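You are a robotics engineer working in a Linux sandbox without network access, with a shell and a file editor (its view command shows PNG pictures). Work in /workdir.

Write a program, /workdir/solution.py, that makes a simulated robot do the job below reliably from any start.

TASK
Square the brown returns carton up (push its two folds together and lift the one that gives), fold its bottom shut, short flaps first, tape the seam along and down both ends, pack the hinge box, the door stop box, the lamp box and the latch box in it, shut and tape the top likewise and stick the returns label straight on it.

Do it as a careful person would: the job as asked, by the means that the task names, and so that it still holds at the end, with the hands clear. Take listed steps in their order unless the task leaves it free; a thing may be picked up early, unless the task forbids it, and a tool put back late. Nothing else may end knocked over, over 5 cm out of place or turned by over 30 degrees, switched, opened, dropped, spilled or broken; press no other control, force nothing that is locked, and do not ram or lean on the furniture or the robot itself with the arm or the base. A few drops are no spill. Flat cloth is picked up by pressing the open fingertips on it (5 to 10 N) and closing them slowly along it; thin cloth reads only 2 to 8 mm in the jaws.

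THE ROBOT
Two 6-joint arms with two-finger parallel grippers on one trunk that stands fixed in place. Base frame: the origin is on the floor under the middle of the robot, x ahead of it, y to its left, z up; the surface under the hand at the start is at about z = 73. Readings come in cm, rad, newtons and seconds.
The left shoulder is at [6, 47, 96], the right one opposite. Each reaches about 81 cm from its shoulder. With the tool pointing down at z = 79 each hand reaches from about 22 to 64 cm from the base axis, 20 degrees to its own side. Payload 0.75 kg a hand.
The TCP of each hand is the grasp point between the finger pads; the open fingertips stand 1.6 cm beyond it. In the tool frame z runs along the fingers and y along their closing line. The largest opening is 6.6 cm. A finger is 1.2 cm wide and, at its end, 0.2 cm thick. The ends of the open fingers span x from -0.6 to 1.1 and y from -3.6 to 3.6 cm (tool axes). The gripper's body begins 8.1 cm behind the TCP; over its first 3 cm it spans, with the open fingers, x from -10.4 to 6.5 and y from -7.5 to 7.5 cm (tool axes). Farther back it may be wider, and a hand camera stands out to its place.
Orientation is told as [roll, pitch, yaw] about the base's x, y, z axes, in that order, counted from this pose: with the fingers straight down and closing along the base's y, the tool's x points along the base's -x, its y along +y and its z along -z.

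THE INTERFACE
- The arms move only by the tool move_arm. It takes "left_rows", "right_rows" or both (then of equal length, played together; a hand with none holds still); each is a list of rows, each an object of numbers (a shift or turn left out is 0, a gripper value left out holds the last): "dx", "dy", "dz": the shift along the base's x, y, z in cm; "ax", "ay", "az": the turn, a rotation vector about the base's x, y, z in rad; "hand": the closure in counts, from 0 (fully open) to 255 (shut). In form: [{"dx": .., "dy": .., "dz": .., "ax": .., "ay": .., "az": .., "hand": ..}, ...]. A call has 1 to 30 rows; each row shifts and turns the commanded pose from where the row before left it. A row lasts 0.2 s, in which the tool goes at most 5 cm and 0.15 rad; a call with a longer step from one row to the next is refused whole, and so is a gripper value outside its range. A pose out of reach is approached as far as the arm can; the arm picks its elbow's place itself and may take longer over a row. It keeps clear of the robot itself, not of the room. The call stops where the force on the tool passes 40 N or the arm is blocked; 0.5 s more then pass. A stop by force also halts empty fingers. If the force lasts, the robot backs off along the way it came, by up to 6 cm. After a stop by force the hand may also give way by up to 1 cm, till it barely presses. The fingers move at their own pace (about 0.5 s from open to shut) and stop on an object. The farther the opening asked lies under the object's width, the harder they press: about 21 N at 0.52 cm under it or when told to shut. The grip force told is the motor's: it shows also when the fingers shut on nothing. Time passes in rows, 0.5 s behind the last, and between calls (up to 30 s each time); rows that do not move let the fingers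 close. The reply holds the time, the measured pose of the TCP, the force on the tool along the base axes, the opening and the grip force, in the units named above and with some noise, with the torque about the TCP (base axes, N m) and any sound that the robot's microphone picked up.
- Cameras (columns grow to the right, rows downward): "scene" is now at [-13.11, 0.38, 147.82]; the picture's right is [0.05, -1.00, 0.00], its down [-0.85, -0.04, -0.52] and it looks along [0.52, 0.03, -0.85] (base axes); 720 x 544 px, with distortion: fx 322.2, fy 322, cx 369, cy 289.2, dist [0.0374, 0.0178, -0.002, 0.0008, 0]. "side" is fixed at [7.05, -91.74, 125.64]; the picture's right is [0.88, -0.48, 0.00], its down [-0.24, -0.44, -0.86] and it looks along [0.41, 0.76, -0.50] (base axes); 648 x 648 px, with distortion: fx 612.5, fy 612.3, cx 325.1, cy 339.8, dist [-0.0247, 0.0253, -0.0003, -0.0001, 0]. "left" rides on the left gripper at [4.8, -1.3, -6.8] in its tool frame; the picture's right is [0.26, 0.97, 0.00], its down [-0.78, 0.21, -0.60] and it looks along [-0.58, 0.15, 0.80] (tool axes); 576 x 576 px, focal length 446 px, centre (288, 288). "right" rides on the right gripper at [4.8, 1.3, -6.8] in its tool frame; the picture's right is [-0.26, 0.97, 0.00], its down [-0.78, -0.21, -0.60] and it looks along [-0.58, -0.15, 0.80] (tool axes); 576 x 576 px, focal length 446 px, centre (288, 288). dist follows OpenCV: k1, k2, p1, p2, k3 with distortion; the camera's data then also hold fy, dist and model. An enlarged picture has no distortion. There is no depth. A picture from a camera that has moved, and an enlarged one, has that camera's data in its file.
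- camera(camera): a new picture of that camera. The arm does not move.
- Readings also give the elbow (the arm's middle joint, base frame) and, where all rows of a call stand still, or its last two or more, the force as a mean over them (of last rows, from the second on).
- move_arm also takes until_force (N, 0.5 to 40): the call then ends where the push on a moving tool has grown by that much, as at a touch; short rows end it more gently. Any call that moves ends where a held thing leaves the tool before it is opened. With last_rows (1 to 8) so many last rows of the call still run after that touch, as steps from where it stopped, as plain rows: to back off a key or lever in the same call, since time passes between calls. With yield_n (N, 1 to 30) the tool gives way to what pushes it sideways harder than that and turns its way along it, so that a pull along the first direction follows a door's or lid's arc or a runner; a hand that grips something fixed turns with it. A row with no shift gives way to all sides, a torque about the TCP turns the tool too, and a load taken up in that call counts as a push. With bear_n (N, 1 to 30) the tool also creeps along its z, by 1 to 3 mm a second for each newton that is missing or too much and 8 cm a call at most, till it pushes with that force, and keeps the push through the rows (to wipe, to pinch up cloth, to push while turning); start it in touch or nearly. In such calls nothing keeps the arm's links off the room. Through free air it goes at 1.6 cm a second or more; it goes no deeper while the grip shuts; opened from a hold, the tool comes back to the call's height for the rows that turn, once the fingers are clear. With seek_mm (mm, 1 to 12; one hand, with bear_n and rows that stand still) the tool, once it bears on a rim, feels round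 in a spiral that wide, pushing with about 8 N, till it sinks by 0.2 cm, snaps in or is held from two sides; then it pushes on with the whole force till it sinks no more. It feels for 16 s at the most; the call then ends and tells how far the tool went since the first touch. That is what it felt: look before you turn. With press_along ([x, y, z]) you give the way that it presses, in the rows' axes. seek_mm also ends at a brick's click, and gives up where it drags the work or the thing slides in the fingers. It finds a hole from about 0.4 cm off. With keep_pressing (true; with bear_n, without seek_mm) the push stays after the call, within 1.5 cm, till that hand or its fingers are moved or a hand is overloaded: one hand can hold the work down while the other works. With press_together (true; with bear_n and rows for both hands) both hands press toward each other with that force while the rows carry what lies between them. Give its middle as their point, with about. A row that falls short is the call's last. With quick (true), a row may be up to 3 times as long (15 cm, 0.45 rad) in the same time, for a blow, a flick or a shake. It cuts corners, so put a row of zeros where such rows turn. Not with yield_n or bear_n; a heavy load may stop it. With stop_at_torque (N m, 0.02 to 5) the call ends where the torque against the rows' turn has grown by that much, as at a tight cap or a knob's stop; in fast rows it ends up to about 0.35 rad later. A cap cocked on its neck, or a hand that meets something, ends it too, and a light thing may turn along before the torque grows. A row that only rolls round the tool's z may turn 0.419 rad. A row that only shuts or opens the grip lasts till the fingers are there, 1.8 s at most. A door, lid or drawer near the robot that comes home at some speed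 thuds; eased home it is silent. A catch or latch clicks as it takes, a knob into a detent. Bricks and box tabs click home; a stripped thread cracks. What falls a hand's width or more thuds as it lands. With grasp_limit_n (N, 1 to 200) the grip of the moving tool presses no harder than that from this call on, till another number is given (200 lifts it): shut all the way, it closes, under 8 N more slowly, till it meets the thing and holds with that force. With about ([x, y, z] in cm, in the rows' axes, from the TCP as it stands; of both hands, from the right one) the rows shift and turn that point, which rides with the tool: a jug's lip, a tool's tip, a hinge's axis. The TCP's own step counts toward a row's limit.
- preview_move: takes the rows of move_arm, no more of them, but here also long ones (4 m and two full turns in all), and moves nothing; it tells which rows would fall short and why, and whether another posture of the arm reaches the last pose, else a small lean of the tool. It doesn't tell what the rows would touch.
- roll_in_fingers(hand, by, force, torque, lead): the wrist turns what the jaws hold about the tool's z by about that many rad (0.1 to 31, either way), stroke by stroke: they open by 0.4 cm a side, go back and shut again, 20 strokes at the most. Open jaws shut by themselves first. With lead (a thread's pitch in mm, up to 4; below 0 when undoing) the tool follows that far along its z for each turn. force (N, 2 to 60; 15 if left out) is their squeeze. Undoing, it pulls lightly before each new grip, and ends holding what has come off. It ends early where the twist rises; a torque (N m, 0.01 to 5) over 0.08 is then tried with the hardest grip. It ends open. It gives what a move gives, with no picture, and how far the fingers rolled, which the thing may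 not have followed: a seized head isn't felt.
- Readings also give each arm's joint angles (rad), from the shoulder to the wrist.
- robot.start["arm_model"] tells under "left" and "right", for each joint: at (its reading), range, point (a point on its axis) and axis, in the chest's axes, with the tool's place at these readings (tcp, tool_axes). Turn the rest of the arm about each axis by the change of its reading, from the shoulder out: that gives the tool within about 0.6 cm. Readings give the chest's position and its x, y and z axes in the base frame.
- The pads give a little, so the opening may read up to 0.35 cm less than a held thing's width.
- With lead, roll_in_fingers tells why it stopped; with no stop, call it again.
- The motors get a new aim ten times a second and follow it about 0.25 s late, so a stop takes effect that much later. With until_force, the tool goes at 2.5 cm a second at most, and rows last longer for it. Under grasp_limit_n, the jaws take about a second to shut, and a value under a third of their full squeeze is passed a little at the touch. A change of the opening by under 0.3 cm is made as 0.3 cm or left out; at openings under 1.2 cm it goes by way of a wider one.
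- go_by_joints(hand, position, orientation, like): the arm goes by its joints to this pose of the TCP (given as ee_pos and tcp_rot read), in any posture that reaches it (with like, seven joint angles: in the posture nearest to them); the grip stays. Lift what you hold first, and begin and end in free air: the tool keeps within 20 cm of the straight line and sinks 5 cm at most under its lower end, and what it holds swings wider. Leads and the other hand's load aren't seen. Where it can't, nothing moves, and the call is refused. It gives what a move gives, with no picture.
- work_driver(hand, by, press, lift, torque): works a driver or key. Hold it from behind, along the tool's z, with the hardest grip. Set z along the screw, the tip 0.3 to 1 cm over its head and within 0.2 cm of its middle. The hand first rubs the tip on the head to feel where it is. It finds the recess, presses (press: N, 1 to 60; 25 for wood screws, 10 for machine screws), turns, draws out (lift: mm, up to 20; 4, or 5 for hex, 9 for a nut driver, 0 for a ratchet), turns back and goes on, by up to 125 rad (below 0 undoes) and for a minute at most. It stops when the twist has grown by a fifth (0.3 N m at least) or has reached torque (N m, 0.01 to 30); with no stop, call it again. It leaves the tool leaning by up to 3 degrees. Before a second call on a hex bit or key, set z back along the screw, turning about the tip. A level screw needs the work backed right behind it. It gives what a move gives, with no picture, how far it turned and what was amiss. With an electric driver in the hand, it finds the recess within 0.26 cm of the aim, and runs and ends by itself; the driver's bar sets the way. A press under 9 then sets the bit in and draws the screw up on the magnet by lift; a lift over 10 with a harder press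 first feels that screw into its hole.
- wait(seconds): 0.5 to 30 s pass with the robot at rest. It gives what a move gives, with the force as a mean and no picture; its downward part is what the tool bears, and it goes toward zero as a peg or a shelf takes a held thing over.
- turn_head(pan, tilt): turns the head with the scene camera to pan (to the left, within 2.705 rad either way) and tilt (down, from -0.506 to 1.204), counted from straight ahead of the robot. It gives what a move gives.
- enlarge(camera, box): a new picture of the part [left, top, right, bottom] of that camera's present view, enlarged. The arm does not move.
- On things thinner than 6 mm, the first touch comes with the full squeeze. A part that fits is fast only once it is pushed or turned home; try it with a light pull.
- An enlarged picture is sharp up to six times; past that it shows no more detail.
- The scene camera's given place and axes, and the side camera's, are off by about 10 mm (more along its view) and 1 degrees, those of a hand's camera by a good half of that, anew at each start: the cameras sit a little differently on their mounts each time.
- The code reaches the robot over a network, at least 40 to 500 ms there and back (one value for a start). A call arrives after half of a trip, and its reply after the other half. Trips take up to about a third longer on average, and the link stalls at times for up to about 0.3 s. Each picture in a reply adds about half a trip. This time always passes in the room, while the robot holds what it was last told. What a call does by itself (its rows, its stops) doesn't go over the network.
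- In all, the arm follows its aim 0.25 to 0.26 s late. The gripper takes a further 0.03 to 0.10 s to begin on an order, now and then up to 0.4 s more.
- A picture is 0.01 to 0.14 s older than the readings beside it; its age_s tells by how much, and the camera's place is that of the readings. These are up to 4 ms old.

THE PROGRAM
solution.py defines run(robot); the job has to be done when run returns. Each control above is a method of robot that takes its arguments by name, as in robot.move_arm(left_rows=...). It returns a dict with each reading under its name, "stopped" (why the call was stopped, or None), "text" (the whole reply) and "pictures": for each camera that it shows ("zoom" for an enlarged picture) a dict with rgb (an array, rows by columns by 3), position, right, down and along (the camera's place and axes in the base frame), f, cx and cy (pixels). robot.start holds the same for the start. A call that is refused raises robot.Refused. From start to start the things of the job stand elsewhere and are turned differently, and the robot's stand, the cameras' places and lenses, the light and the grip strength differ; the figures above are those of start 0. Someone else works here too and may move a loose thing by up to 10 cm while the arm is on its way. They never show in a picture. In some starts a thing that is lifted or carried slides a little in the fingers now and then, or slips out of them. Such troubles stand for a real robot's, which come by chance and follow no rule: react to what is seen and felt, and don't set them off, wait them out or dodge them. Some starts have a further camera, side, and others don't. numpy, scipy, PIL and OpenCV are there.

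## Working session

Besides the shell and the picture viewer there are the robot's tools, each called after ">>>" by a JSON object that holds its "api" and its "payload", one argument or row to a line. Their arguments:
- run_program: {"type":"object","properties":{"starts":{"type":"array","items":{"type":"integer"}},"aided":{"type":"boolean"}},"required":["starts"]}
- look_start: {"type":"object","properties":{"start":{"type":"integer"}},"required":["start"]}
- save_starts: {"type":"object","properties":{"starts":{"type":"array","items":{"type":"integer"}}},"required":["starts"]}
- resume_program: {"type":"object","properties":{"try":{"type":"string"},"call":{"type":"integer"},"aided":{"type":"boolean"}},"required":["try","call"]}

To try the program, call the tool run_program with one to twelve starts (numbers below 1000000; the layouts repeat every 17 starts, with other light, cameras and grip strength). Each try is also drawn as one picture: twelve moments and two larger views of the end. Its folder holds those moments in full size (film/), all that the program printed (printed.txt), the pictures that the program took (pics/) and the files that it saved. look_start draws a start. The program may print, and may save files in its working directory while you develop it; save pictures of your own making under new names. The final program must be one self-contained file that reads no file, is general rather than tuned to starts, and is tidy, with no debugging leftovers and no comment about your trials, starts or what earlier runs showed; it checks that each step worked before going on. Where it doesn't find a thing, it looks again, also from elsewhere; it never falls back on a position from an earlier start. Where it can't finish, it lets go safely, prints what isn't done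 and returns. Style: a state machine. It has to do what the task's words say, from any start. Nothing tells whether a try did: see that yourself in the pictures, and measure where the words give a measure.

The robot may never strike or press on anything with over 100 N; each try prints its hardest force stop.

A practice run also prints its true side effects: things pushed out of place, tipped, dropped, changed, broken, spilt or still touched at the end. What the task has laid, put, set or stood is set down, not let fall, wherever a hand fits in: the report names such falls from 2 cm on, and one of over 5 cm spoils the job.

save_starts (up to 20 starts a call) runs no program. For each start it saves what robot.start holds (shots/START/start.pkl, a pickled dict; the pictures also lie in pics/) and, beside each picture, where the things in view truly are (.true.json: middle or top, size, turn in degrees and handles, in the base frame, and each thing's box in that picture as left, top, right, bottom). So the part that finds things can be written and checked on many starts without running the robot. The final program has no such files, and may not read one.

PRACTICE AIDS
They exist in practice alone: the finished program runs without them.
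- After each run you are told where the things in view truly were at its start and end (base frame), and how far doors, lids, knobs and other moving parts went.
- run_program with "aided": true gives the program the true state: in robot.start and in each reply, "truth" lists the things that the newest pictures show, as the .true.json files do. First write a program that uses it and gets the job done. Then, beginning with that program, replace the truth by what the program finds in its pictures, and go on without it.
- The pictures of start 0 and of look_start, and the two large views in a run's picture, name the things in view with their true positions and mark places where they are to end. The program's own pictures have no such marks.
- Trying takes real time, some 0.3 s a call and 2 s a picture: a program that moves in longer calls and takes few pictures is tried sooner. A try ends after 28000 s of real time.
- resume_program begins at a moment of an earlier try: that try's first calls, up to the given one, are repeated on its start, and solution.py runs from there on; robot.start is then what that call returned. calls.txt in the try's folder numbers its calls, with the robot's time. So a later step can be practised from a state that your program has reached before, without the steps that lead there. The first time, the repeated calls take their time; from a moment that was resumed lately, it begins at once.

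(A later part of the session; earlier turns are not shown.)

```bash
cd /workdir; cat src/a_base.py
```

```text
"""Set up, pack, tape and label a returns carton with two arms.

Lengths are in cm and forces in N. Joint angles are in rad, all other angles in degrees.
"""
import itertools
from dataclasses import dataclass, field, replace
from typing import NamedTuple

import cv2
import numpy as np
from scipy.optimize import least_squares
from scipy.spatial.transform import Rotation

X, Y, Z = np.eye(3)
LEFT, RIGHT = HANDS = ("left", "right")
BENCH = 73.0
JAW = 6.6


class Trouble(Exception):
    """A step did not go as planned; the state machine looks again and goes on from what it sees."""


# ---------------------------------------------------------------- geometry

def sin(a):
    return np.sin(np.radians(a))


def cos(a):
    return np.cos(np.radians(a))


def wrap(a, period=360):
    return (a + period / 2) % period - period / 2


def norm(v):
    return np.linalg.norm(v, axis=-1)


def unit(v):
    return np.asarray(v, float) / norm(v)[..., None]


def heading(az):
    return np.stack([cos(az), sin(az), np.zeros_like(az, float)], -1)


def azimuth(v):
    return np.degrees(np.arctan2(v[..., 1], v[..., 0]))


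def level(p, z=0.0):
    return np.array([p[0], p[1], z])


def exp(v):
    return Rotation.from_rotvec(v).as_matrix()


def log(R):
    return Rotation.from_matrix(R).as_rotvec()


def turn(axis, angle):
    return exp(np.radians(angle) * np.asarray(axis, float))


def axes(z, y):
    z = unit(z)
    y = unit(y - z * (y @ z))
    return np.stack([np.cross(y, z), y, z], 1)


def tool(az, tilt, roll=0):
    """Tool axes: pointing toward az, tilt off straight down; at roll 0 the jaws close level."""
    return axes(sin(tilt) * heading(az) - cos(tilt) * Z, heading(az + 90)) @ turn(Z, roll)


class Pose(NamedTuple):
    p: np.ndarray
    R: np.ndarray

    def at(self, local):
        return self.p + np.asarray(local, float) @ self.R.T

    def local(self, point):
        return (np.asarray(point, float) - self.p) @ self.R

    def shifted(self, by):
        return Pose(self.p + by, self.R)

    def back(self, by):
        return self.shifted(-by * self.R[:, 2])

    def turned(self, axis, angle, about):
        R = turn(axis, angle)
        return Pose(about + R @ (self.p - about), R @ self.R)

    def toward(self, other, share):
        return Pose(self.p + share * (other.p - self.p), exp(share * log(other.R @ self.R.T)) @ self.R)

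    def __matmul__(self, other):
        return Pose(self.at(other.p), self.R @ other.R)

    def inverse(self):
        return Pose(-self.p @ self.R, self.R.T)


def placing(local, point, R):
    """The pose with axes R whose local point lies at the given one."""
    return Pose(np.asarray(point, float) - R @ np.asarray(local, float), R)


def tip(point, R, side=0, opening=JAW):
    """The pose with the fingertips' middle, or with one fingertip, at a point."""
    return placing((0, side * opening / 2, 1.6), point, R)


# ---------------------------------------------------------------- arm model

SHOULDER = {LEFT: np.array([6, 47, 96.0]), RIGHT: np.array([6, -47, 96.0])}
MIRROR = {LEFT: np.array([-1, 1, 1, -1, 1, -1]), RIGHT: np.ones(6)}
LOWEST = np.array([-3.05, -1.81, 0.3, -3.02, -1.8, -3.02])
HIGHEST = np.array([3.05, 1.2, 3.05, 3.02, 2.16, 3.02])
STIFFNESS = np.array([85, 270, 200, 55, 75, 22.0])
SAG = np.array([0, 2.7, 1.9, 10, 7.5, 0]) / 1000
FRICTION = np.array([4.3, 5.5, 8.5, 4, 3.2, 6.5]) / 1000
LOAD_FRICTION = np.array([0, 0.9, 0, 0, 0, 0]) / 1000
DOWN = np.diag([-1.0, 1, -1])


def spin(axis, angle):
    i, j = (axis + 1) % 3, (axis + 2) % 3
    R = np.zeros(np.shape(angle) + (3, 3))
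    R[..., axis, axis] = 1
    R[..., i, i] = R[..., j, j] = np.cos(angle)
    R[..., j, i] = np.sin(angle)
    R[..., i, j] = -R[..., j, i]
    return R


def links(hand, q):
    """Elbow, wrist and the axes behind each joint, for one posture or many."""
    q = q * MIRROR[hand]
    frames = list(itertools.accumulate((spin(a, q[..., j]) for j, a in enumerate((2, 1, 1, 2, 1, 2))), np.matmul))
    elbow = SHOULDER[hand] + frames[1] @ np.array([6, 0, 30.0])
    return elbow, elbow + 30 * frames[2][..., 2], frames


def forward(hand, q):
    _, wrist, frames = links(hand, q)
    return Pose(wrist + 20 * frames[5][..., 2], frames[5])


def inverse(hand, pose):
    """Both postures for a pose, whatever the joints' ranges; none where it is too far."""
    w = pose.p - 20 * pose.R[:, 2] - SHOULDER[hand]
    d, upper = norm(w), np.hypot(6, 30)
    if not 2 < d < upper + 29.99:
        return []
    bend = np.arctan2(6, 30)
    q1 = np.arctan2(w[1], w[0])
    q2 = np.arctan2(np.hypot(w[0], w[1]), w[2]) - np.arccos((upper ** 2 + d * d - 900) / (2 * upper * d)) - bend
    q3 = np.pi - np.arccos((upper ** 2 + 900 - d * d) / (60 * upper)) + bend
    M = (spin(2, q1) @ spin(1, q2 + q3)).T @ pose.R
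    return [MIRROR[hand] * [q1, q2, q3, np.arctan2(s * M[1, 2], s * M[0, 2]), s * np.arccos(np.clip(M[2, 2], -1, 1)),
                            np.arctan2(s * M[2, 1], -s * M[2, 0])] for s in (1, -1)]


def joint_room(q):
    return np.minimum(q - LOWEST, HIGHEST - q).min(-1)


def reaches(hand, pose):
    return any(joint_room(q) > 0.12 for q in inverse(hand, pose))


def nearest_posture(hand, pose, q):
    """The posture for a pose that the arm comes to from q without a jump."""
    options = [q + wrap(s - q, 2 * np.pi) for s in inverse(hand, pose)]
    return min(options, key=lambda s: abs(s - q).sum(), default=None)


def between(start, poses, step, twist):
    """The straight way through the poses, in short steps."""
    out = []
    for goal in poses:
        n = steps_needed(start, goal, step, twist)
        out += [start.toward(goal, (i + 1) / n) for i in range(n)]
        start = goal
    return out


def steps_needed(a, b, step, twist):
    return max(1, int(np.ceil(max(norm(b.p - a.p) / step, norm(log(b.R @ a.R.T)) / twist) - 1e-6)))


def follow(hand, q, poses):
    """The postures along the straight way through the poses; None where it leaves the arm's reach."""
    out = [q]
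    for pose in between(forward(hand, q), poses, 2, 0.08):
        out.append(nearest_posture(hand, pose, out[-1]))
        if out[-1] is None:
            return None
    return np.array(out)


def raised(hand, pose, by, q=None):
    """A pose lifted straight up, and leant outward as little as the wrist needs (coming from q, if given)."""
    top = pose.shifted(by * Z)
    axis = unit(np.cross(top.p - SHOULDER[hand], Z))
    for lean in (0, 8, 16, 28, 45):
        leant = top.turned(axis, lean, top.p)
        ways = [follow(hand, start, [leant]) for start in (inverse(hand, leant) if q is None else [q])]
        if any(way is not None and joint_room(way[-1]) > 0.05 for way in ways):
            return leant
    return top


def joint_torques(hand, q, point, force):
    elbow, wrist, frames = links(hand, q)
    origins = np.array([SHOULDER[hand]] * 2 + [elbow] + [wrist] * 3)
    directions = np.array([R[:, a] for R, a in zip(frames, (2, 1, 1, 2, 1, 2))]) * MIRROR[hand][:, None]
    return np.cross(directions, (point - origins) / 100) @ force


def weight_torques(hand, q):
    elbow, wrist, frames = links(hand, q)
    index = np.arange(6)
    return (joint_torques(hand, q, wrist + frames[5] @ [-1.5, 0, 10], -10 * Z)
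            + joint_torques(hand, q, (elbow + wrist) / 2, -8 * Z) * (index < 3)
            + joint_torques(hand, q, (elbow + SHOULDER[hand]) / 2, -6 * Z) * (index < 2))


# ---------------------------------------------------------------- keeping clear

class Block(NamedTuple):
    pose: Pose
    half: np.ndarray


def block(centre, size, az=0.0):
    return Block(Pose(np.asarray(centre, float), turn(Z, az)), np.asarray(size, float) / 2)


FURNITURE = [block((60, 0, BENCH - 10), (120, 240, 20)), block((-3, 0, 73.3), (40, 124, 20))]


def hand_balls(hand, opening):
    """Balls (x, y, z, radius) round the gripper in the tool frame."""
    y = opening / 2
    balls = [(x, s * (y + dy), z, r) for s in (1, -1) for x, dy, z, r in (
        (0.1, 0.1, 1.1, 0.6), (0, 0.4, -0.6, 1.1), (0, 0.8, -2.8, 1.7), (0, 1.3, -5.6, 2.3))]
    balls += [(x, y, -9.4, 1.9) for x in (-1.9, 1.3) for y in (-5.9, -3, 0, 3, 5.9)]
    balls += [(5.2, 1.4 if hand == RIGHT else -1.4, -7.9, 1.7), (-8.8, 0, -12, 3.3), (-5, 0, -12.5, 2.5)]
    balls += [(0, 0, z, 3.8) for z in (-13.5, -17, -21)]
    return np.array(balls)


def arm_balls(hand, q, carried):
    """Centres and radii of the balls round an arm, for one posture or many."""
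    elbow, wrist, frames = links(hand, q)
    R = frames[5]
    centres = (wrist + 20 * R[..., 2])[..., None, :] + carried[:, :3] @ np.swapaxes(R, -1, -2)
    share = np.linspace(0, 0.85, 6)[:, None]
    fore = elbow[..., None, :] + share * (wrist - elbow)[..., None, :]
    upper = elbow[..., None, :] + share[1:4] * (SHOULDER[hand] - elbow)[..., None, :]
    return np.concatenate([centres, fore, upper], -2), np.r_[carried[:, 3], [3.6] * 9]


class Space:
    """What one arm has to keep clear of."""

    def __init__(self, hand, carried, blocks, other=None):
        self.hand, self.carried, self.other = hand, carried, other
        self.origins = np.array([b.pose.p for b in blocks])
        self.axes = np.array([b.pose.R for b in blocks])
        self.halves = np.array([b.half for b in blocks])

    def gaps(self, q):
        """The balls' centres, and the gap from each ball to each obstacle."""
        centres, radii = arm_balls(self.hand, q, self.carried)
        out = abs(np.einsum("...bi,bij->...bj", centres[..., None, :] - self.origins, self.axes)) - self.halves
        gaps = norm(np.maximum(out, 0)) + np.minimum(out.max(-1), 0)
        if self.other is not None:
            apart = (norm(centres[..., None, :] - self.other[0]) - self.other[1]).min(-1)
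            gaps = np.concatenate([gaps, apart[..., None]], -1)
        return centres, gaps - radii[:, None]

    def room(self, q):
        """The least gap, but for that between the fingers and the bench."""
        gaps = self.gaps(q)[1]
        gaps[..., :8, 0] = np.inf
        return gaps.min()

    def path(self, start, goal, rng, margin=2.5):
        """Postures to pass on straight joint moves from start to goal, or None."""
        ends = [self.gaps(start), self.gaps(goal)]

        def free(a, b):
            q = np.linspace(a, b, int(abs(b - a) @ [30, 30, 25, 10, 12, 8]) + 3)
            for part in (q[::5], q):
                centres, gaps = self.gaps(part)
                need = np.minimum(*(g + 0.2 * norm(centres - c)[..., None] - 0.6 for c, g in ends))
                if (gaps < np.minimum(need, margin)).any():
                    return False
            return True

        def length(*way):
            return sum(norm((b - a) * [3, 3, 2, 1, 1, 0.7]) for a, b in zip(way, way[1:]))

        if free(start, goal):
            return [goal]
        firsts, lasts = [], []
        lifted = [nearest_posture(self.hand, raised(self.hand, forward(self.hand, q), by, q), q)
                  for q in (start, goal) for by in (6, 12, 18)]
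        for spread in (0.12, 0.25, 0.45, 0.8):
            vias = start + rng.uniform(-0.1, 1.1, (120, 1)) * (goal - start)
            vias += spread * (rng.normal(size=vias.shape) * [0.7, 0.5, 0.7, 1, 1, 1] - [0, 0.5, 0, 0, 0, 0])
            vias = np.array([q for q in lifted if q is not None and spread < 0.2] + list(vias))
            if start[4] * goal[4] > 0:
                vias = vias[vias[:, 4] * np.sign(goal[4]) > min(0.35, abs(start[4]), abs(goal[4]))]
            for via in sorted(vias[joint_room(vias) > 0.1], key=lambda v: length(start, v, goal)):
                first, last = free(start, via), free(via, goal)
                if first and last:
                    return [via, goal]
                firsts += [via] * first
                lasts += [via] * last
            pairs = sorted(itertools.product(firsts, lasts), key=lambda ab: length(start, *ab, goal))
            for a, b in pairs[:150]:
                if free(a, b):
                    return [a, b, goal]
        return None
```

```bash
cd /workdir; cat src/b_arms.py
```

```text
# ---------------------------------------------------------------- the arms

class Refusal(Trouble):
    """The robot has refused a call, and nothing has moved."""


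class Push(NamedTuple):
    """A pose at which the hand also pushes with a force, at the TCP or at another point."""
    pose: Pose
    force: np.ndarray = np.zeros(3)
    point: np.ndarray = None


class Arms:
    """Moves the soft arms, making up for their sag and friction, and keeps their readings."""

    def __init__(self, robot):
        self.robot, self.reply = robot, robot.start
        self.rng = np.random.default_rng(0)
        self.offset = {h: np.zeros(6) for h in HANDS}
        self.aim = {h: self.pose(h) for h in HANDS}
        self.goal = {h: Push(self.pose(h)) for h in HANDS}
        self.drift = {h: np.zeros(6) for h in HANDS}
        self.bias = {h: np.zeros(3) for h in HANDS}
        self.load = {h: np.zeros((0, 4)) for h in HANDS}
        self.weight = {h: (np.zeros(3), 0.0) for h in HANDS}
        self.sounds = ""

    def read_pose(self, hand):
        R = Rotation.from_euler("xyz", self.reply[hand + "_tcp_rot"]).as_matrix() @ DOWN
        return Pose(np.array(self.reply[hand + "_ee_pos"], float), R)

    def posture(self, hand):
        return np.delete(np.array(self.reply[hand + "_joint angles"], float), 2) + self.offset[hand]

    def pose(self, hand):
        """Where a hand truly is, given the offsets of its joints' readings."""
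        q = self.posture(hand)
        return self.read_pose(hand) @ forward(hand, q - self.offset[hand]).inverse() @ forward(hand, q)

    def opening(self, hand):
        return self.reply[hand + "_gripper_width"]

    def force(self, hand):
        return np.array(self.reply[hand + "_force"], float)

    def carry(self, hand, balls=(), middle=np.zeros(3), weight=0.0):
        """Notes the balls round what a hand holds, and its weight."""
        self.load[hand], self.weight[hand] = np.reshape(balls, (-1, 4)), (middle, weight)

    def carried(self, hand, opening=None):
        return np.vstack([hand_balls(hand, self.opening(hand) if opening is None else opening), self.load[hand]])

    def balls(self, hand):
        return arm_balls(hand, self.posture(hand), self.carried(hand))

    def swept(self, hand, poses):
        """The balls that an arm passes through on its way from where it is through the poses."""
        way = follow(hand, self.posture(hand), poses)
        if way is None:
            raise Trouble(f"the {hand} arm can't follow its way")
        centres, radii = arm_balls(hand, way[::4], self.carried(hand))
        return centres.reshape(-1, 3), np.tile(radii, len(centres))

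    def room(self, hand, poses, blocks, opening=JAW, other=None):
        """How well a hand can go through the poses: its least gap, or less where a joint comes near its end."""
        space = Space(hand, self.carried(hand, opening), FURNITURE + list(blocks), other)
        ways = [follow(hand, q, poses[1:]) for q in inverse(hand, poses[0])]
        return max((min(space.room(way), 12 * joint_room(way).min()) for way in ways if way is not None), default=-99)

    def leeway(self, hand, poses):
        """How far the joints stay from their ends, and the wrist from being straight, on the way through the poses."""
        ways = [follow(hand, q, poses[1:]) for q in inverse(hand, poses[0])]
        return max((min(joint_room(way).min(), abs(way[:, 4]).min()) for way in ways if way is not None), default=-1)

    def call(self, name, **arguments):
        try:
            self.reply = getattr(self.robot, name)(**arguments)
        except self.robot.Refused as refusal:
            raise Refusal(f"{name} was refused: {refusal}")
        self.sounds += " ".join(line for line in self.reply["text"].splitlines() if line.startswith("heard"))
        return self.reply["stopped"] or ("out of reach" if "out of reach" in self.reply["text"] else None)

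    def heard(self):
        """The sounds since this was last asked."""
        sounds, self.sounds = self.sounds, ""
        return sounds

    def take_stock(self, hand):
        """Starts afresh from where the hand stands, after a move that the robot ended or steered."""
        self.aim[hand], self.goal[hand] = self.read_pose(hand), Push(self.pose(hand))
        self.bias[hand] = np.zeros(3)

    def commanded(self, hand, q, drift, push):
        """The posture to command so that the arm stands at q, having moved that way, and pushes."""
        weight = weight_torques(hand, q)
        middle, load = self.weight[hand]
        torques = (joint_torques(hand, q, push.pose.p if push.point is None else push.point, push.force)
                   + joint_torques(hand, q, push.pose.at(middle), load * Z))
        return q - self.offset[hand] - SAG * weight + drift * (FRICTION + LOAD_FRICTION * abs(weight)) + torques / STIFFNESS

    def commands(self, hand, pushes):
        q = nearest_posture(hand, self.goal[hand].pose, self.posture(hand))
        q, drift, out = self.posture(hand) if q is None else q, self.drift[hand], []
        for push in pushes:
            last, q = q, nearest_posture(hand, push.pose, q)
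            if q is None or joint_room(q) < -0.03 and abs(q[4]) > 0.35:
                raise Trouble(f"the {hand} arm can't reach {push.pose.p.round()}")
            drift = np.clip(drift + (q - last) / 0.003, -1, 1)
            command = self.commanded(hand, q, drift, push)
            command[2] = max(command[2], 0.3)
            out.append(forward(hand, command).shifted(self.bias[hand]))
        return out, drift

    def move(self, left=None, right=None, step=2.0, twist=0.09, grip=None, rest=0, **options):
        """Moves the hands in step along straight ways through poses or pushes; tells why it ended early."""
        ways = {h: [w] if isinstance(w, tuple) else list(w) for h, w in zip(HANDS, (left, right)) if w is not None}
        count = max(map(len, ways.values()))
        last, fine = {h: self.goal[h] for h in ways}, {h: [] for h in ways}
        for i in range(count):
            goals = {h: w[min(i, len(w) - 1)] for h, w in ways.items()}
            goals = {h: g if isinstance(g, Push) else Push(g) for h, g in goals.items()}
            n = max(max(steps_needed(last[h].pose, g.pose, step, twist), int(norm(g.force - last[h].force) / 4))
                    for h, g in goals.items())
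            for h, g in goals.items():
                for share in np.arange(1, n + 1) / n:
                    pose = last[h].pose.toward(g.pose, share)
                    point = None if g.point is None else pose.at(g.pose.local(g.point))
                    fine[h].append(Push(pose, last[h].force + share * (g.force - last[h].force), point))
            last = goals
        planned = {h: self.commands(h, fine[h] + fine[h][-1:] * rest) for h in ways}
        for h in ways:
            self.goal[h], self.drift[h] = last[h], planned[h][1]
        return self.send({h: planned[h][0] for h in ways}, grip or {}, options)

    def send(self, aims, grip, options):
        rows = {h: [] for h in aims}
        for i in range(len(next(iter(aims.values())))):
            n = max(steps_needed(self.aim[h], aims[h][i], 4.5, 0.14) for h in aims)
            for h in aims:
                old, self.aim[h] = self.aim[h], aims[h][i]
                values = np.r_[self.aim[h].p - old.p, log(self.aim[h].R @ old.R.T)] / n
                rows[h] += [row(values, grip.get(h))] * n
        for i in range(0, len(rows[h]), 30):
            stop = self.call("move_arm", **{h + "_rows": r[i:i + 30] for h, r in rows.items()}, **options)
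            if stop or "bear_n" in options:
                for h in aims:
                    self.take_stock(h)
            if stop:
                return stop
        return None

    def glide(self, left=None, right=None, **options):
        """Like move, for ways on which nothing should stop the hands."""
        stop = self.move(left, right, **options)
        if stop:
            raise Trouble(f"a move ended early: {stop}")

    def error(self, hand):
        """How far the TCP, or the point that pushes, still has to go."""
        pose, _, point = self.goal[hand]
        local = np.zeros(3) if point is None else pose.local(point)
        return pose.at(local) - self.pose(hand).at(local)

    def steer(self, hand, across):
        """Makes up, from the next move on, for what the hand is off in one direction."""
        self.bias[hand] = self.bias[hand] + 0.7 * np.clip(self.error(hand) @ across, -0.8, 0.8) * across

    def settle(self, *hands, tolerance=0.25, tries=2, limit=2.0, free=None):
        """Corrects what is left between the hands and their goals, except along the free direction."""
        for _ in range(tries):
            off = {h: self.error(h) if free is None else self.error(h) - free * (self.error(h) @ free) for h in hands}
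            off = {h: e for h, e in off.items() if norm(e) > tolerance}
            if not off:
                break
            for h, e in off.items():
                bias = self.bias[h] + e
                self.bias[h] = bias * min(1, limit / norm(bias))
            self.glide(**{h: self.goal[h] for h in off})

    def reach(self, left=None, right=None, tolerance=0.25, **options):
        self.glide(left, right, **options)
        self.settle(*(h for h, way in zip(HANDS, (left, right)) if way is not None), tolerance=tolerance)

    def press(self, hand, pose, force, point=None, within=2.0):
        """Pushes on from a pose till the hand bears with the force; gives the pose at which it does."""
        way, gone = unit(force), 0.0
        for _ in range(8):
            self.glide(**{hand: Push(pose.shifted(gone * way), force, None if point is None else point + gone * way)}, step=0.5)
            ahead = -self.error(hand) @ way
            gone += ahead
            if abs(ahead) < 0.12:
                return pose.shifted(gone * way)
            if gone > within:
                break
        raise Trouble(f"the {hand} hand finds nothing to press on")

    def track(self, hand, pushes, tolerance=0.5, tries=2, limit=2.5):
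        """Goes through pushes one by one, and pushes harder or less where the hand stays off them."""
        for push in pushes:
            self.glide(**{hand: push}, step=1.5)
            self.settle(hand, tolerance=tolerance, tries=tries, limit=limit)

    def rise(self, hand, by):
        self.glide(**{hand: raised(hand, self.pose(hand), by, self.posture(hand))})

    def grip(self, hand, opening, limit=200):
        """Sets the jaws to an opening, or shuts them with a force up to the limit; gives the opening reached."""
        self.call("move_arm", **{hand + "_rows": [{"hand": closure(opening)}]}, grasp_limit_n=limit)
        return self.opening(hand)

    def wait(self, seconds=0.5):
        self.call("wait", seconds=seconds)

    def best_posture(self, hand, poses, gently=False):
        """The posture at the first pose from which the rest are followed best, and its worth."""
        best = None, -np.inf
        for q in inverse(hand, poses[0]):
            way = follow(hand, q, poses[1:])
            if way is not None and joint_room(way).min() > 0:
                jump = abs(np.diff(way, axis=0)).max(initial=0)
                worth = min(joint_room(way).min(), 0.4) - 0.3 * max(jump - 0.3, 0)
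                best = max(best, (q, worth - (0.06 if gently else 0.02) * abs(q - self.posture(hand)).sum()), key=lambda b: b[1])
        return best

    def travel(self, hand, poses, blocks, gently=False):
        """Takes a hand round the blocks to the first pose, in a posture that suits the later ones."""
        poses = [poses] if isinstance(poses, Pose) else poses
        goal = self.best_posture(hand, poses, gently)[0]
        if goal is None:
            raise Trouble(f"the {hand} arm has no posture for {poses[0].p.round()}")
        self.go_to(hand, goal, blocks, gently)

    def go_to(self, hand, goal, blocks, gently=False):
        space = Space(hand, self.carried(hand), FURNITURE + list(blocks), self.balls(LEFT if hand == RIGHT else RIGHT))
        self.bias[hand] = np.zeros(3)
        for margin in (2.5, 1.2, 4):
            path = space.path(self.posture(hand), goal, self.rng, margin)
            try:
                if path is not None:
                    return self.pass_through(hand, path, gently)
            except Refusal:
                continue
        raise Trouble(f"the {hand} arm has no free way to {forward(hand, goal).p.round()}")

    def pass_through(self, hand, path, gently):
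        for start, end in zip([self.posture(hand)] + path, path):
            way = np.linspace(start, end, int(abs(end - start).max() / 0.1) + 2)
            if gently and abs(way[:, 4]).min() > 0.2:
                self.glide(**{hand: [forward(hand, q) for q in way[1:]]}, step=4, twist=0.12)
                continue
            for q in np.linspace(start, end, int(abs(end - start).max() / (0.6 if gently else 1.3)) + 2)[1:]:
                self.swing(hand, q)

    def swing(self, hand, q):
        drift, goal = np.clip((q - self.posture(hand)) / 0.02, -1, 1), Push(forward(hand, q))
        command = np.clip(self.commanded(hand, q, drift, goal), LOWEST, HIGHEST)
        aim = forward(hand, command)
        stop = self.call("go_by_joints", hand=hand, position=aim.p.tolist(), like=np.insert(command, 2, 0).tolist(),
                         orientation=Rotation.from_matrix(aim.R @ DOWN).as_euler("xyz").tolist())
        self.aim[hand], self.goal[hand], self.drift[hand] = aim, goal, drift
        if stop:
            self.take_stock(hand)
            raise Trouble(f"the {hand} arm was stopped on its way: {stop}")

    def middle(self):
        return (self.pose(LEFT).p + self.pose(RIGHT).p) / 2

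    def carry_between(self, frames, force):
        """Both hands press toward each other while the point between them moves as the frames do."""
        frames, rest = frames[:31], frames[30:]
        about, rows = (self.read_pose(LEFT).p + self.read_pose(RIGHT).p) / 2, {}
        for hand in HANDS:
            held, postures = frames[0].inverse() @ self.pose(hand), [self.posture(hand)]
            for frame in frames[1:]:
                postures.append(nearest_posture(hand, frame @ held, postures[-1]))
                if postures[-1] is None:
                    raise Trouble(f"the {hand} arm can't follow the carry")
            read = [forward(hand, q - self.offset[hand]) for q in postures]
            point = read[0].local(about)
            rows[hand] = [row(np.r_[b.at(point) - a.at(point), log(b.R @ a.R.T)]) for a, b in zip(read, read[1:])]
        stop = self.call("move_arm", left_rows=rows[LEFT], right_rows=rows[RIGHT], bear_n=force, press_together=True,
                         about=(about - self.read_pose(RIGHT).p).tolist())
        for hand in HANDS:
            self.take_stock(hand)
        if stop:
            raise Trouble(f"the carry ended early: {stop}")
        if len(rest) > 1:
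            self.carry_between(rest, force)


def closure(opening):
    return int(np.clip(255 * (1 - opening / JAW), 0, 255))


def row(values, opening=None):
    out = dict(zip(("dx", "dy", "dz", "ax", "ay", "az"), map(float, values)))
    return out if opening is None else {**out, "hand": closure(opening)}
```

```bash
cd /workdir; cat src/c_things.py src/c_views.py
```

```text
# ---------------------------------------------------------------- the things of the job

LONG, WIDE, FLAP, CARD, SPREAD = 24.0, 17.0, 8.5, 0.35, 12.5
WALL = np.array([10.1, 10.1, 9.4, 9.4])
SPAN = np.array([LONG, LONG, WIDE, WIDE])
PANEL_HALVES = np.vstack([np.c_[SPAN + CARD, WALL, [CARD] * 4]] + [np.c_[SPAN - 0.6, [FLAP] * 4, [CARD] * 4]] * 2) / 2
NEAR, FAR, LEFT_END, RIGHT_END = range(4)
CORNERS = np.array([(-1, -1), (1, -1), (1, 1), (-1, 1)])


class Carton(NamedTuple):
    """The tube's middle and turn, its corner angle, and the flaps at the end being worked on and at the other end.

    Its axes are e (along the long walls, to the right), m (from the near wall to the far one) and u (toward the end
    being worked on). At roll 0 that end is up, at roll 90 it faces the robot. A flap is shut at 90.
    """
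    x: float
    y: float
    yaw: float
    roll: float = 0.0
    corner: float = 90.0
    near: float = 0.0
    far: float = 0.0
    left: float = 0.0
    right: float = 0.0
    other_near: float = 0.0
    other_far: float = 0.0
    other_left: float = 0.0
    other_right: float = 0.0

    @property
    def pose(self):
        return Pose(carton_panels(np.array(self))[0][:4].mean(0), turn(Z, self.yaw) @ turn(X, self.roll))

    @property
    def e(self):
        return heading(self.yaw)

    @property
    def m(self):
        return heading(self.yaw + 90)

    @property
    def lid(self):
        """The frame in the middle of the working end, level with the hinges of its long flaps."""
        return self.pose @ Pose(WALL[0] / 2 * Z, np.eye(3))

    def but(self, **changes):
        return self._replace(**changes)

    def toward(self, other, share):
        return Carton(*np.array(self) + share * (np.array(other) - self))

    def at_place_of(self, other):
        return self.but(x=other.x, y=other.y, yaw=other.yaw)

    def lies_at(self, other, distance, angle):
        return np.hypot(self.x - other.x, self.y - other.y) < distance and abs(self.yaw - other.yaw) < angle

    def pushed(self, side, along, distance):
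        """The places that the standing carton slides through when a wall is pushed at a point along it."""
        way = [self]
        for _ in range(6):
            now, wall = way[-1], way[-1].wall(side)
            lever = np.cross(wall.R[:, 2], wall.at((along, 0, 0)) - now.pose.p)[2]
            step = distance / 6 / (1 + (lever / SPREAD) ** 2)
            way.append(now.but(x=now.x - step * wall.R[0, 2], y=now.y - step * wall.R[1, 2],
                               yaw=now.yaw + np.degrees(step * lever / SPREAD ** 2)))
        return way

    def turned_over(self):
        return Carton(self.x, self.y, self.yaw, wrap(self.roll + 180), 180 - self.corner, self.other_far,
                      self.other_near, self.other_left, self.other_right, self.far, self.near, self.left, self.right)

    def blocks(self):
        return [Block(Pose(p, R), half) for p, R, half in zip(*carton_panels(np.array(self)), PANEL_HALVES)]

    def wall(self, side):
        return self.blocks()[side].pose

    def flap(self, side):
        return self.blocks()[4 + side].pose


def carton_panels(v):
    """Middles and axes (along, across, outward) of the 4 walls and 8 flaps, for one carton or many, on the bench."""
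    c, s, zero = cos(v[..., 4]), sin(v[..., 4]), np.zeros_like(v[..., 4])
    d, side = np.stack([c, s, zero], -1), np.stack([-s, c, zero], -1)
    e, m, u = (np.broadcast_to(a, d.shape) for a in (X, Y, Z))
    along, out, up = np.stack([e, e, d, d], -2), np.stack([-m, m, side, -side], -2), np.stack([u] * 4, -2)
    wall = np.stack([-WIDE * d, WIDE * d, -LONG * e, LONG * e], -2) / 2 + CARD / 2 * out
    middles, frames = [wall], [np.stack([along, up, out], -1)]
    for end, angle in ((up, v[..., 5:9, None]), (-up, v[..., 9:13, None])):
        across = cos(angle) * end - sin(angle) * out
        middles.append(wall + WALL[:, None] / 2 * end + FLAP / 2 * across)
        frames.append(np.stack([along, across, cos(angle) * out + sin(angle) * end], -1))
    R = spin(2, np.radians(v[..., 2])) @ spin(0, np.radians(v[..., 3]))
    middles, frames = np.concatenate(middles, -2) @ np.swapaxes(R, -1, -2), R[..., None, :, :] @ np.concatenate(frames, -3)
    lowest = (middles[..., 2] - (abs(frames[..., 2, :]) * PANEL_HALVES).sum(-1)).min(-1)
    return middles + np.stack([v[..., 0], v[..., 1], BENCH - lowest], -1)[..., None, :], frames


BOXES = {"hinge box": (6.4, 4.0, 3.0), "door stop box": (6.0, 4.0, 4.0), "lamp box": (5.0, 4.4, 5.8),
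         "latch box": (6.6, 3.6, 3.4)}
TRAY, TRAY_FLOOR = (20.0, 15.0, 1.2), 0.4
FEEDER, LABEL, LABEL_AHEAD = (11.8, 12.0, 7.5), (11.4, 7.6), 2.6

# The tape gun's frame lies in the middle of its handle: x toward the head, y to the side of the roll.
GUN_HEIGHT, GUN_WEIGHT, GUN_MIDDLE = 2.9, 4.0, np.array([11.5, 1.8, 0])
ROLL, ROLL_RADIUS = np.array([13.3, 3.25, 0]), 5.3
ROLLER, ROLLER_RADIUS = np.array([23.35, -3.3, 0]), 1.2
GUN_BALLS = np.array([(-4.5, 0, 0, 1.9), (-1.5, 0, 0, 1.9), (*ROLL, 5.9), (19.5, -1, 0, 3), (22.8, -2.4, 1.4, 2),
                      (22.8, -2.4, -1.4, 2)])


def standing(foot, size):
    """The block of a thing that stands on the origin of its frame."""
    return Block(foot.shifted(size[2] / 2 * Z), np.array(size) / 2)


def gun_blocks(gun):
    parts = [block((0, 0, -0.65), (12, 2, 4.5)), block((20, -1.5, 0), (9, 5, 5.8))]
    parts += [block(ROLL, (10.6, 5.3, 5.4), az) for az in (0, 60, 120)]
    return [Block(gun @ part.pose, part.half) for part in parts]


def feeder_blocks(label):
    """The feeder under a label, whose x points away from the edge that stands free."""
    return [Block(label @ Pose(np.array([LABEL_AHEAD, 0, -FEEDER[2] / 2]), np.eye(3)), np.array(FEEDER) / 2),
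            Block(label, np.array([*LABEL, 0.2]) / 2)]


def board_block(gun):
    """Where the leaning board with the leaflet may stand: beyond the tape gun's head."""
    return Block(placing((-5, 0, -25), (max(59, gun.p[0] + 25.5), -20, BENCH), turn(Y, 15)), np.array([5, 30, 25.0]))


def gap_between(points, blocks):
    """The least distance from the points to the blocks; below 0 inside one."""
    out = np.array([abs(b.pose.local(points)) - b.half for b in blocks])
    return (norm(np.maximum(out, 0)) + np.minimum(out.max(-1), 0)).min()


def outline(blocks):
    """Points along the edges of the blocks."""
    rim = np.concatenate([np.linspace(a, b, 6, endpoint=False) for a, b in zip(CORNERS, np.roll(CORNERS, -1, 0))])
    return np.concatenate([b.pose.at(np.c_[rim * b.half[:2], np.zeros(len(rim))]) for b in blocks])


# ---------------------------------------------------------------- the cameras

HEAD = (-0.2, 0.9)
PARK = {LEFT: Pose(np.array([27, 50, 101.0]), tool(0, 10)), RIGHT: Pose(np.array([27, -54, 101.0]), tool(0, 10))}
SURVEY_POSTURES = {
    LEFT: ((0.9, 0.5, 1.3, -0.1, 1.2, -0.6), (1.3, 0.4, 1.9, -1.4, 0.8, -0.8), (0.8, 0.8, 0.8, 0, 1.5, 0.9),
           (1.0, 0.2, 1.7, 0, 1.2, 0.9), (0.4, -0.1, 2.1, 0.8, 0.8, 1.4), (0.8, -0.2, 2.4, 2.3, -0.6, 0.7)),
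    RIGHT: ((1.0, 0.5, 1.0, -0.1, 1.5, -1.0), (0.7, 0.6, 1.0, 0.1, 1.2, -2.4), (1.4, 0.1, 2.2, -0.9, 1.5, -1.0),
            (0.9, 0.7, 0.7, 0.2, 1.7, 1.1), (1.2, -0.2, 2.6, 1.3, -0.4, 1.2), (0.5, -0.1, 2.3, 0.9, 0.7, 0.5))}
UNSEEN = [block((45, 0, 78), (60, 160, 10)), block((68, -20, 90), (14, 70, 40))]


def nudge(x):
    return Pose(x[:3], exp(x[3:6]))


class View(NamedTuple):
    """A picture without distortion; the pose's axes are its right, its down and its line of sight."""
    rgb: np.ndarray
    pose: Pose
    f: float
    centre: np.ndarray

    def pixels(self, points):
        local = self.pose.local(points)
        return local[..., :2] / np.maximum(local[..., 2:], 0.1) * self.f + self.centre

    def on_level(self, pixels, z):
        """Where the rays through the pixels meet a height."""
        pixels = np.asarray(pixels, float)
        rays = np.concatenate([(pixels - self.centre) / self.f, np.ones_like(pixels[..., :1])], -1) @ self.pose.R.T
        return self.pose.p + rays * (z - self.pose.p[2]) / np.minimum(rays[..., 2:], -1e-3)

    def shows(self, pixels, margin=0):
        return ((pixels >= margin) & (pixels < np.array(self.rgb.shape[1::-1]) - 1 - margin)).all(-1)


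def grain_marks(view):
    """Marks in the bench's grain, found in the picture as if it were seen from above: pixels and descriptors."""
    corners = view.on_level((CORNERS + 1) / 2 * view.rgb.shape[1::-1], BENCH)[:, :2]
    low, high = np.clip([corners.min(0), corners.max(0)], (20, -70), (85, 70))
    grid = np.moveaxis(np.mgrid[low[0]:high[0] + 1:0.1, low[1]:high[1] + 1:0.1, BENCH:BENCH + 1][..., 0], 0, -1)
    pixels = view.pixels(grid).astype(np.float32)
    light = cv2.remap(np.log(view.rgb.mean(-1, dtype=np.float32) + 8), pixels, None, cv2.INTER_LINEAR,
                      borderMode=cv2.BORDER_REPLICATE)
    grain = np.clip(128 + 700 * (cv2.GaussianBlur(light, (0, 0), 0.9) - cv2.GaussianBlur(light, (0, 0), 6)), 0, 255)
    marks, descriptors = cv2.SIFT_create(1800).detectAndCompute(grain.astype(np.uint8), np.uint8(view.shows(pixels, 6)))
    if descriptors is None:
        return np.zeros((0, 2)), np.zeros((0, 128), np.float32)
    return view.pixels([(*(low + 0.1 * np.array(mark.pt[::-1])), BENCH) for mark in marks]), descriptors


def match_grain(view, places, known):
    """Pixels of a hand's picture and the places on the bench that they show, of those that agree on one pose."""
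    pixels, descriptors = grain_marks(view)
    near = np.flatnonzero(view.shows(view.pixels(places), -60))
    if min(len(pixels), len(near)) < 30:
        return None
    pairs = [(a.queryIdx, near[a.trainIdx]) for a, b in cv2.BFMatcher().knnMatch(descriptors, known[near], 2)
             if a.distance < 0.82 * b.distance]
    pairs = np.array([(i, j) for i, j in pairs if norm(view.on_level(pixels[i], BENCH) - places[j]) < 10], int)
    if len(pairs) < 30:
        return None
    pixels, places = pixels[pairs[:, 0]], places[pairs[:, 1]]
    agree = np.flatnonzero(cv2.findHomography(places[:, :2], pixels, cv2.RANSAC, 2.5)[1])
    if len(agree) < 25:
        return None
    agree = agree[np.argsort(pixels[agree, 0])][np.linspace(0, len(agree) - 1, 30).astype(int)]
    return pixels[agree], places[agree]


class Cameras:
    """Takes pictures, and finds out how the cameras truly sit and how far the joints' readings are off."""

    def __init__(self, arms):
        self.arms, self.rng = arms, np.random.default_rng(0)
        self.mounts = {camera: nudge(np.zeros(6)) for camera in ("scene", *HANDS)}
        self.head = self.lens = self.size = None

    def view(self, camera, picture):
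        pose = Pose(np.array(picture["position"], float),
                    exp(log(np.array([picture[axis] for axis in ("right", "down", "along")], float).T)))
        if camera in HANDS:
            pose = self.arms.pose(camera) @ self.arms.read_pose(camera).inverse() @ pose
        return View(np.asarray(picture["rgb"]), pose @ self.mounts[camera], picture["f"],
                    np.array([picture["cx"], picture["cy"]]) - 0.5)

    def picture(self, camera):
        return self.view(camera, self.arms.robot.camera(camera=camera)["pictures"][camera])

    def turn_head(self, pan, tilt):
        if self.head != (pan, tilt):
            self.arms.call("turn_head", pan=pan, tilt=tilt)
            self.arms.wait()
            whole = self.picture("scene")
            self.head, self.lens, self.size = (pan, tilt), whole._replace(rgb=None), whole.rgb.shape[1::-1]

    def close_up(self, middle, radius):
        """The head's enlarged picture of a ball round a point."""
        half = self.lens.f * radius / self.lens.pose.local(middle)[2] * np.array([1.32, 1])
        box = np.clip(self.lens.pixels(middle) + np.outer([-1, 1], half), 0, self.size).astype(int)
        if (box[1] - box[0]).min() < 20:
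            raise Trouble("the place is out of view")
        return self.view("scene", self.arms.robot.enlarge(camera="scene", box=box.ravel().tolist())["pictures"]["zoom"])

    def calibrate(self):
        """Each hand's camera looks at the bench from several postures; all pictures then have to agree on its grain."""
        arms, sightings = self.arms, []
        self.turn_head(*HEAD)
        tiles = [self.close_up((x, y, BENCH), 16) for x in (36, 62) for y in (-44, -15, 14, 43)]
        marks = [grain_marks(tile) for tile in tiles]
        places = np.concatenate([tile.on_level(pixels, BENCH) for tile, (pixels, _) in zip(tiles, marks)])
        _, once = np.unique((places[:, :2] / 0.3).round(), axis=0, return_index=True)
        places, known = places[once], np.concatenate([descriptors for _, descriptors in marks])[once]
        for hand in HANDS:
            for q in SURVEY_POSTURES[hand]:
                arms.go_to(hand, np.array(q, float), UNSEEN)
                arms.wait()
                view = self.picture(hand)
                matches = match_grain(view, places, known)
                if matches:
                    sightings.append((hand, arms.posture(hand), view._replace(rgb=None), *matches))
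            arms.travel(hand, PARK[hand], UNSEEN)
        self.adjust(tiles[0].pose, sightings)

    def adjust(self, head, sightings):
        spread = np.r_[1, 1, 1, [0.017] * 3, [0.02, 0.01, 0.01, 0.05, 0.05, 0.05, 0.4, 0.4, 0.8, 0.01, 0.01, 0.01] * 2]

        def parts(x):
            x = x * spread
            return nudge(x[:6]), {hand: (x[i:i + 6], nudge(x[i + 6:i + 12])) for hand, i in zip(HANDS, (6, 18))}

        def misses(x):
            (mount, hands), out = parts(x), []
            eye = head @ mount
            for hand, q, view, pixels, places in sightings:
                rays = head.local(places) @ eye.R.T
                pose = forward(hand, q + hands[hand][0]) @ forward(hand, q).inverse() @ view.pose @ hands[hand][1]
                out.append(view._replace(pose=pose).pixels(eye.p + rays * (BENCH - eye.p[2]) / rays[:, 2:]) - pixels)
            return np.array(out)

        x = np.zeros(len(spread))
        for _ in range(2):
            if min(sum(s[0] == hand for s in sightings) for hand in HANDS) < 3:
                raise Trouble("the hands' cameras have not made out the bench")
            x = least_squares(lambda x: np.r_[misses(x).ravel() / 3, x], x, loss="soft_l1", max_nfev=60).x
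            errors = np.median(norm(misses(x)), axis=1)
            sightings = [s for s, error in zip(sightings, errors) if error < 3]
        mount, hands = parts(x)
        self.mounts["scene"], self.lens = self.mounts["scene"] @ mount, self.lens._replace(pose=self.lens.pose @ mount)
        for hand, (offset, mount) in hands.items():
            self.mounts[hand] = self.mounts[hand] @ mount
            self.arms.offset[hand] = self.arms.offset[hand] + offset
            self.arms.take_stock(hand)
```

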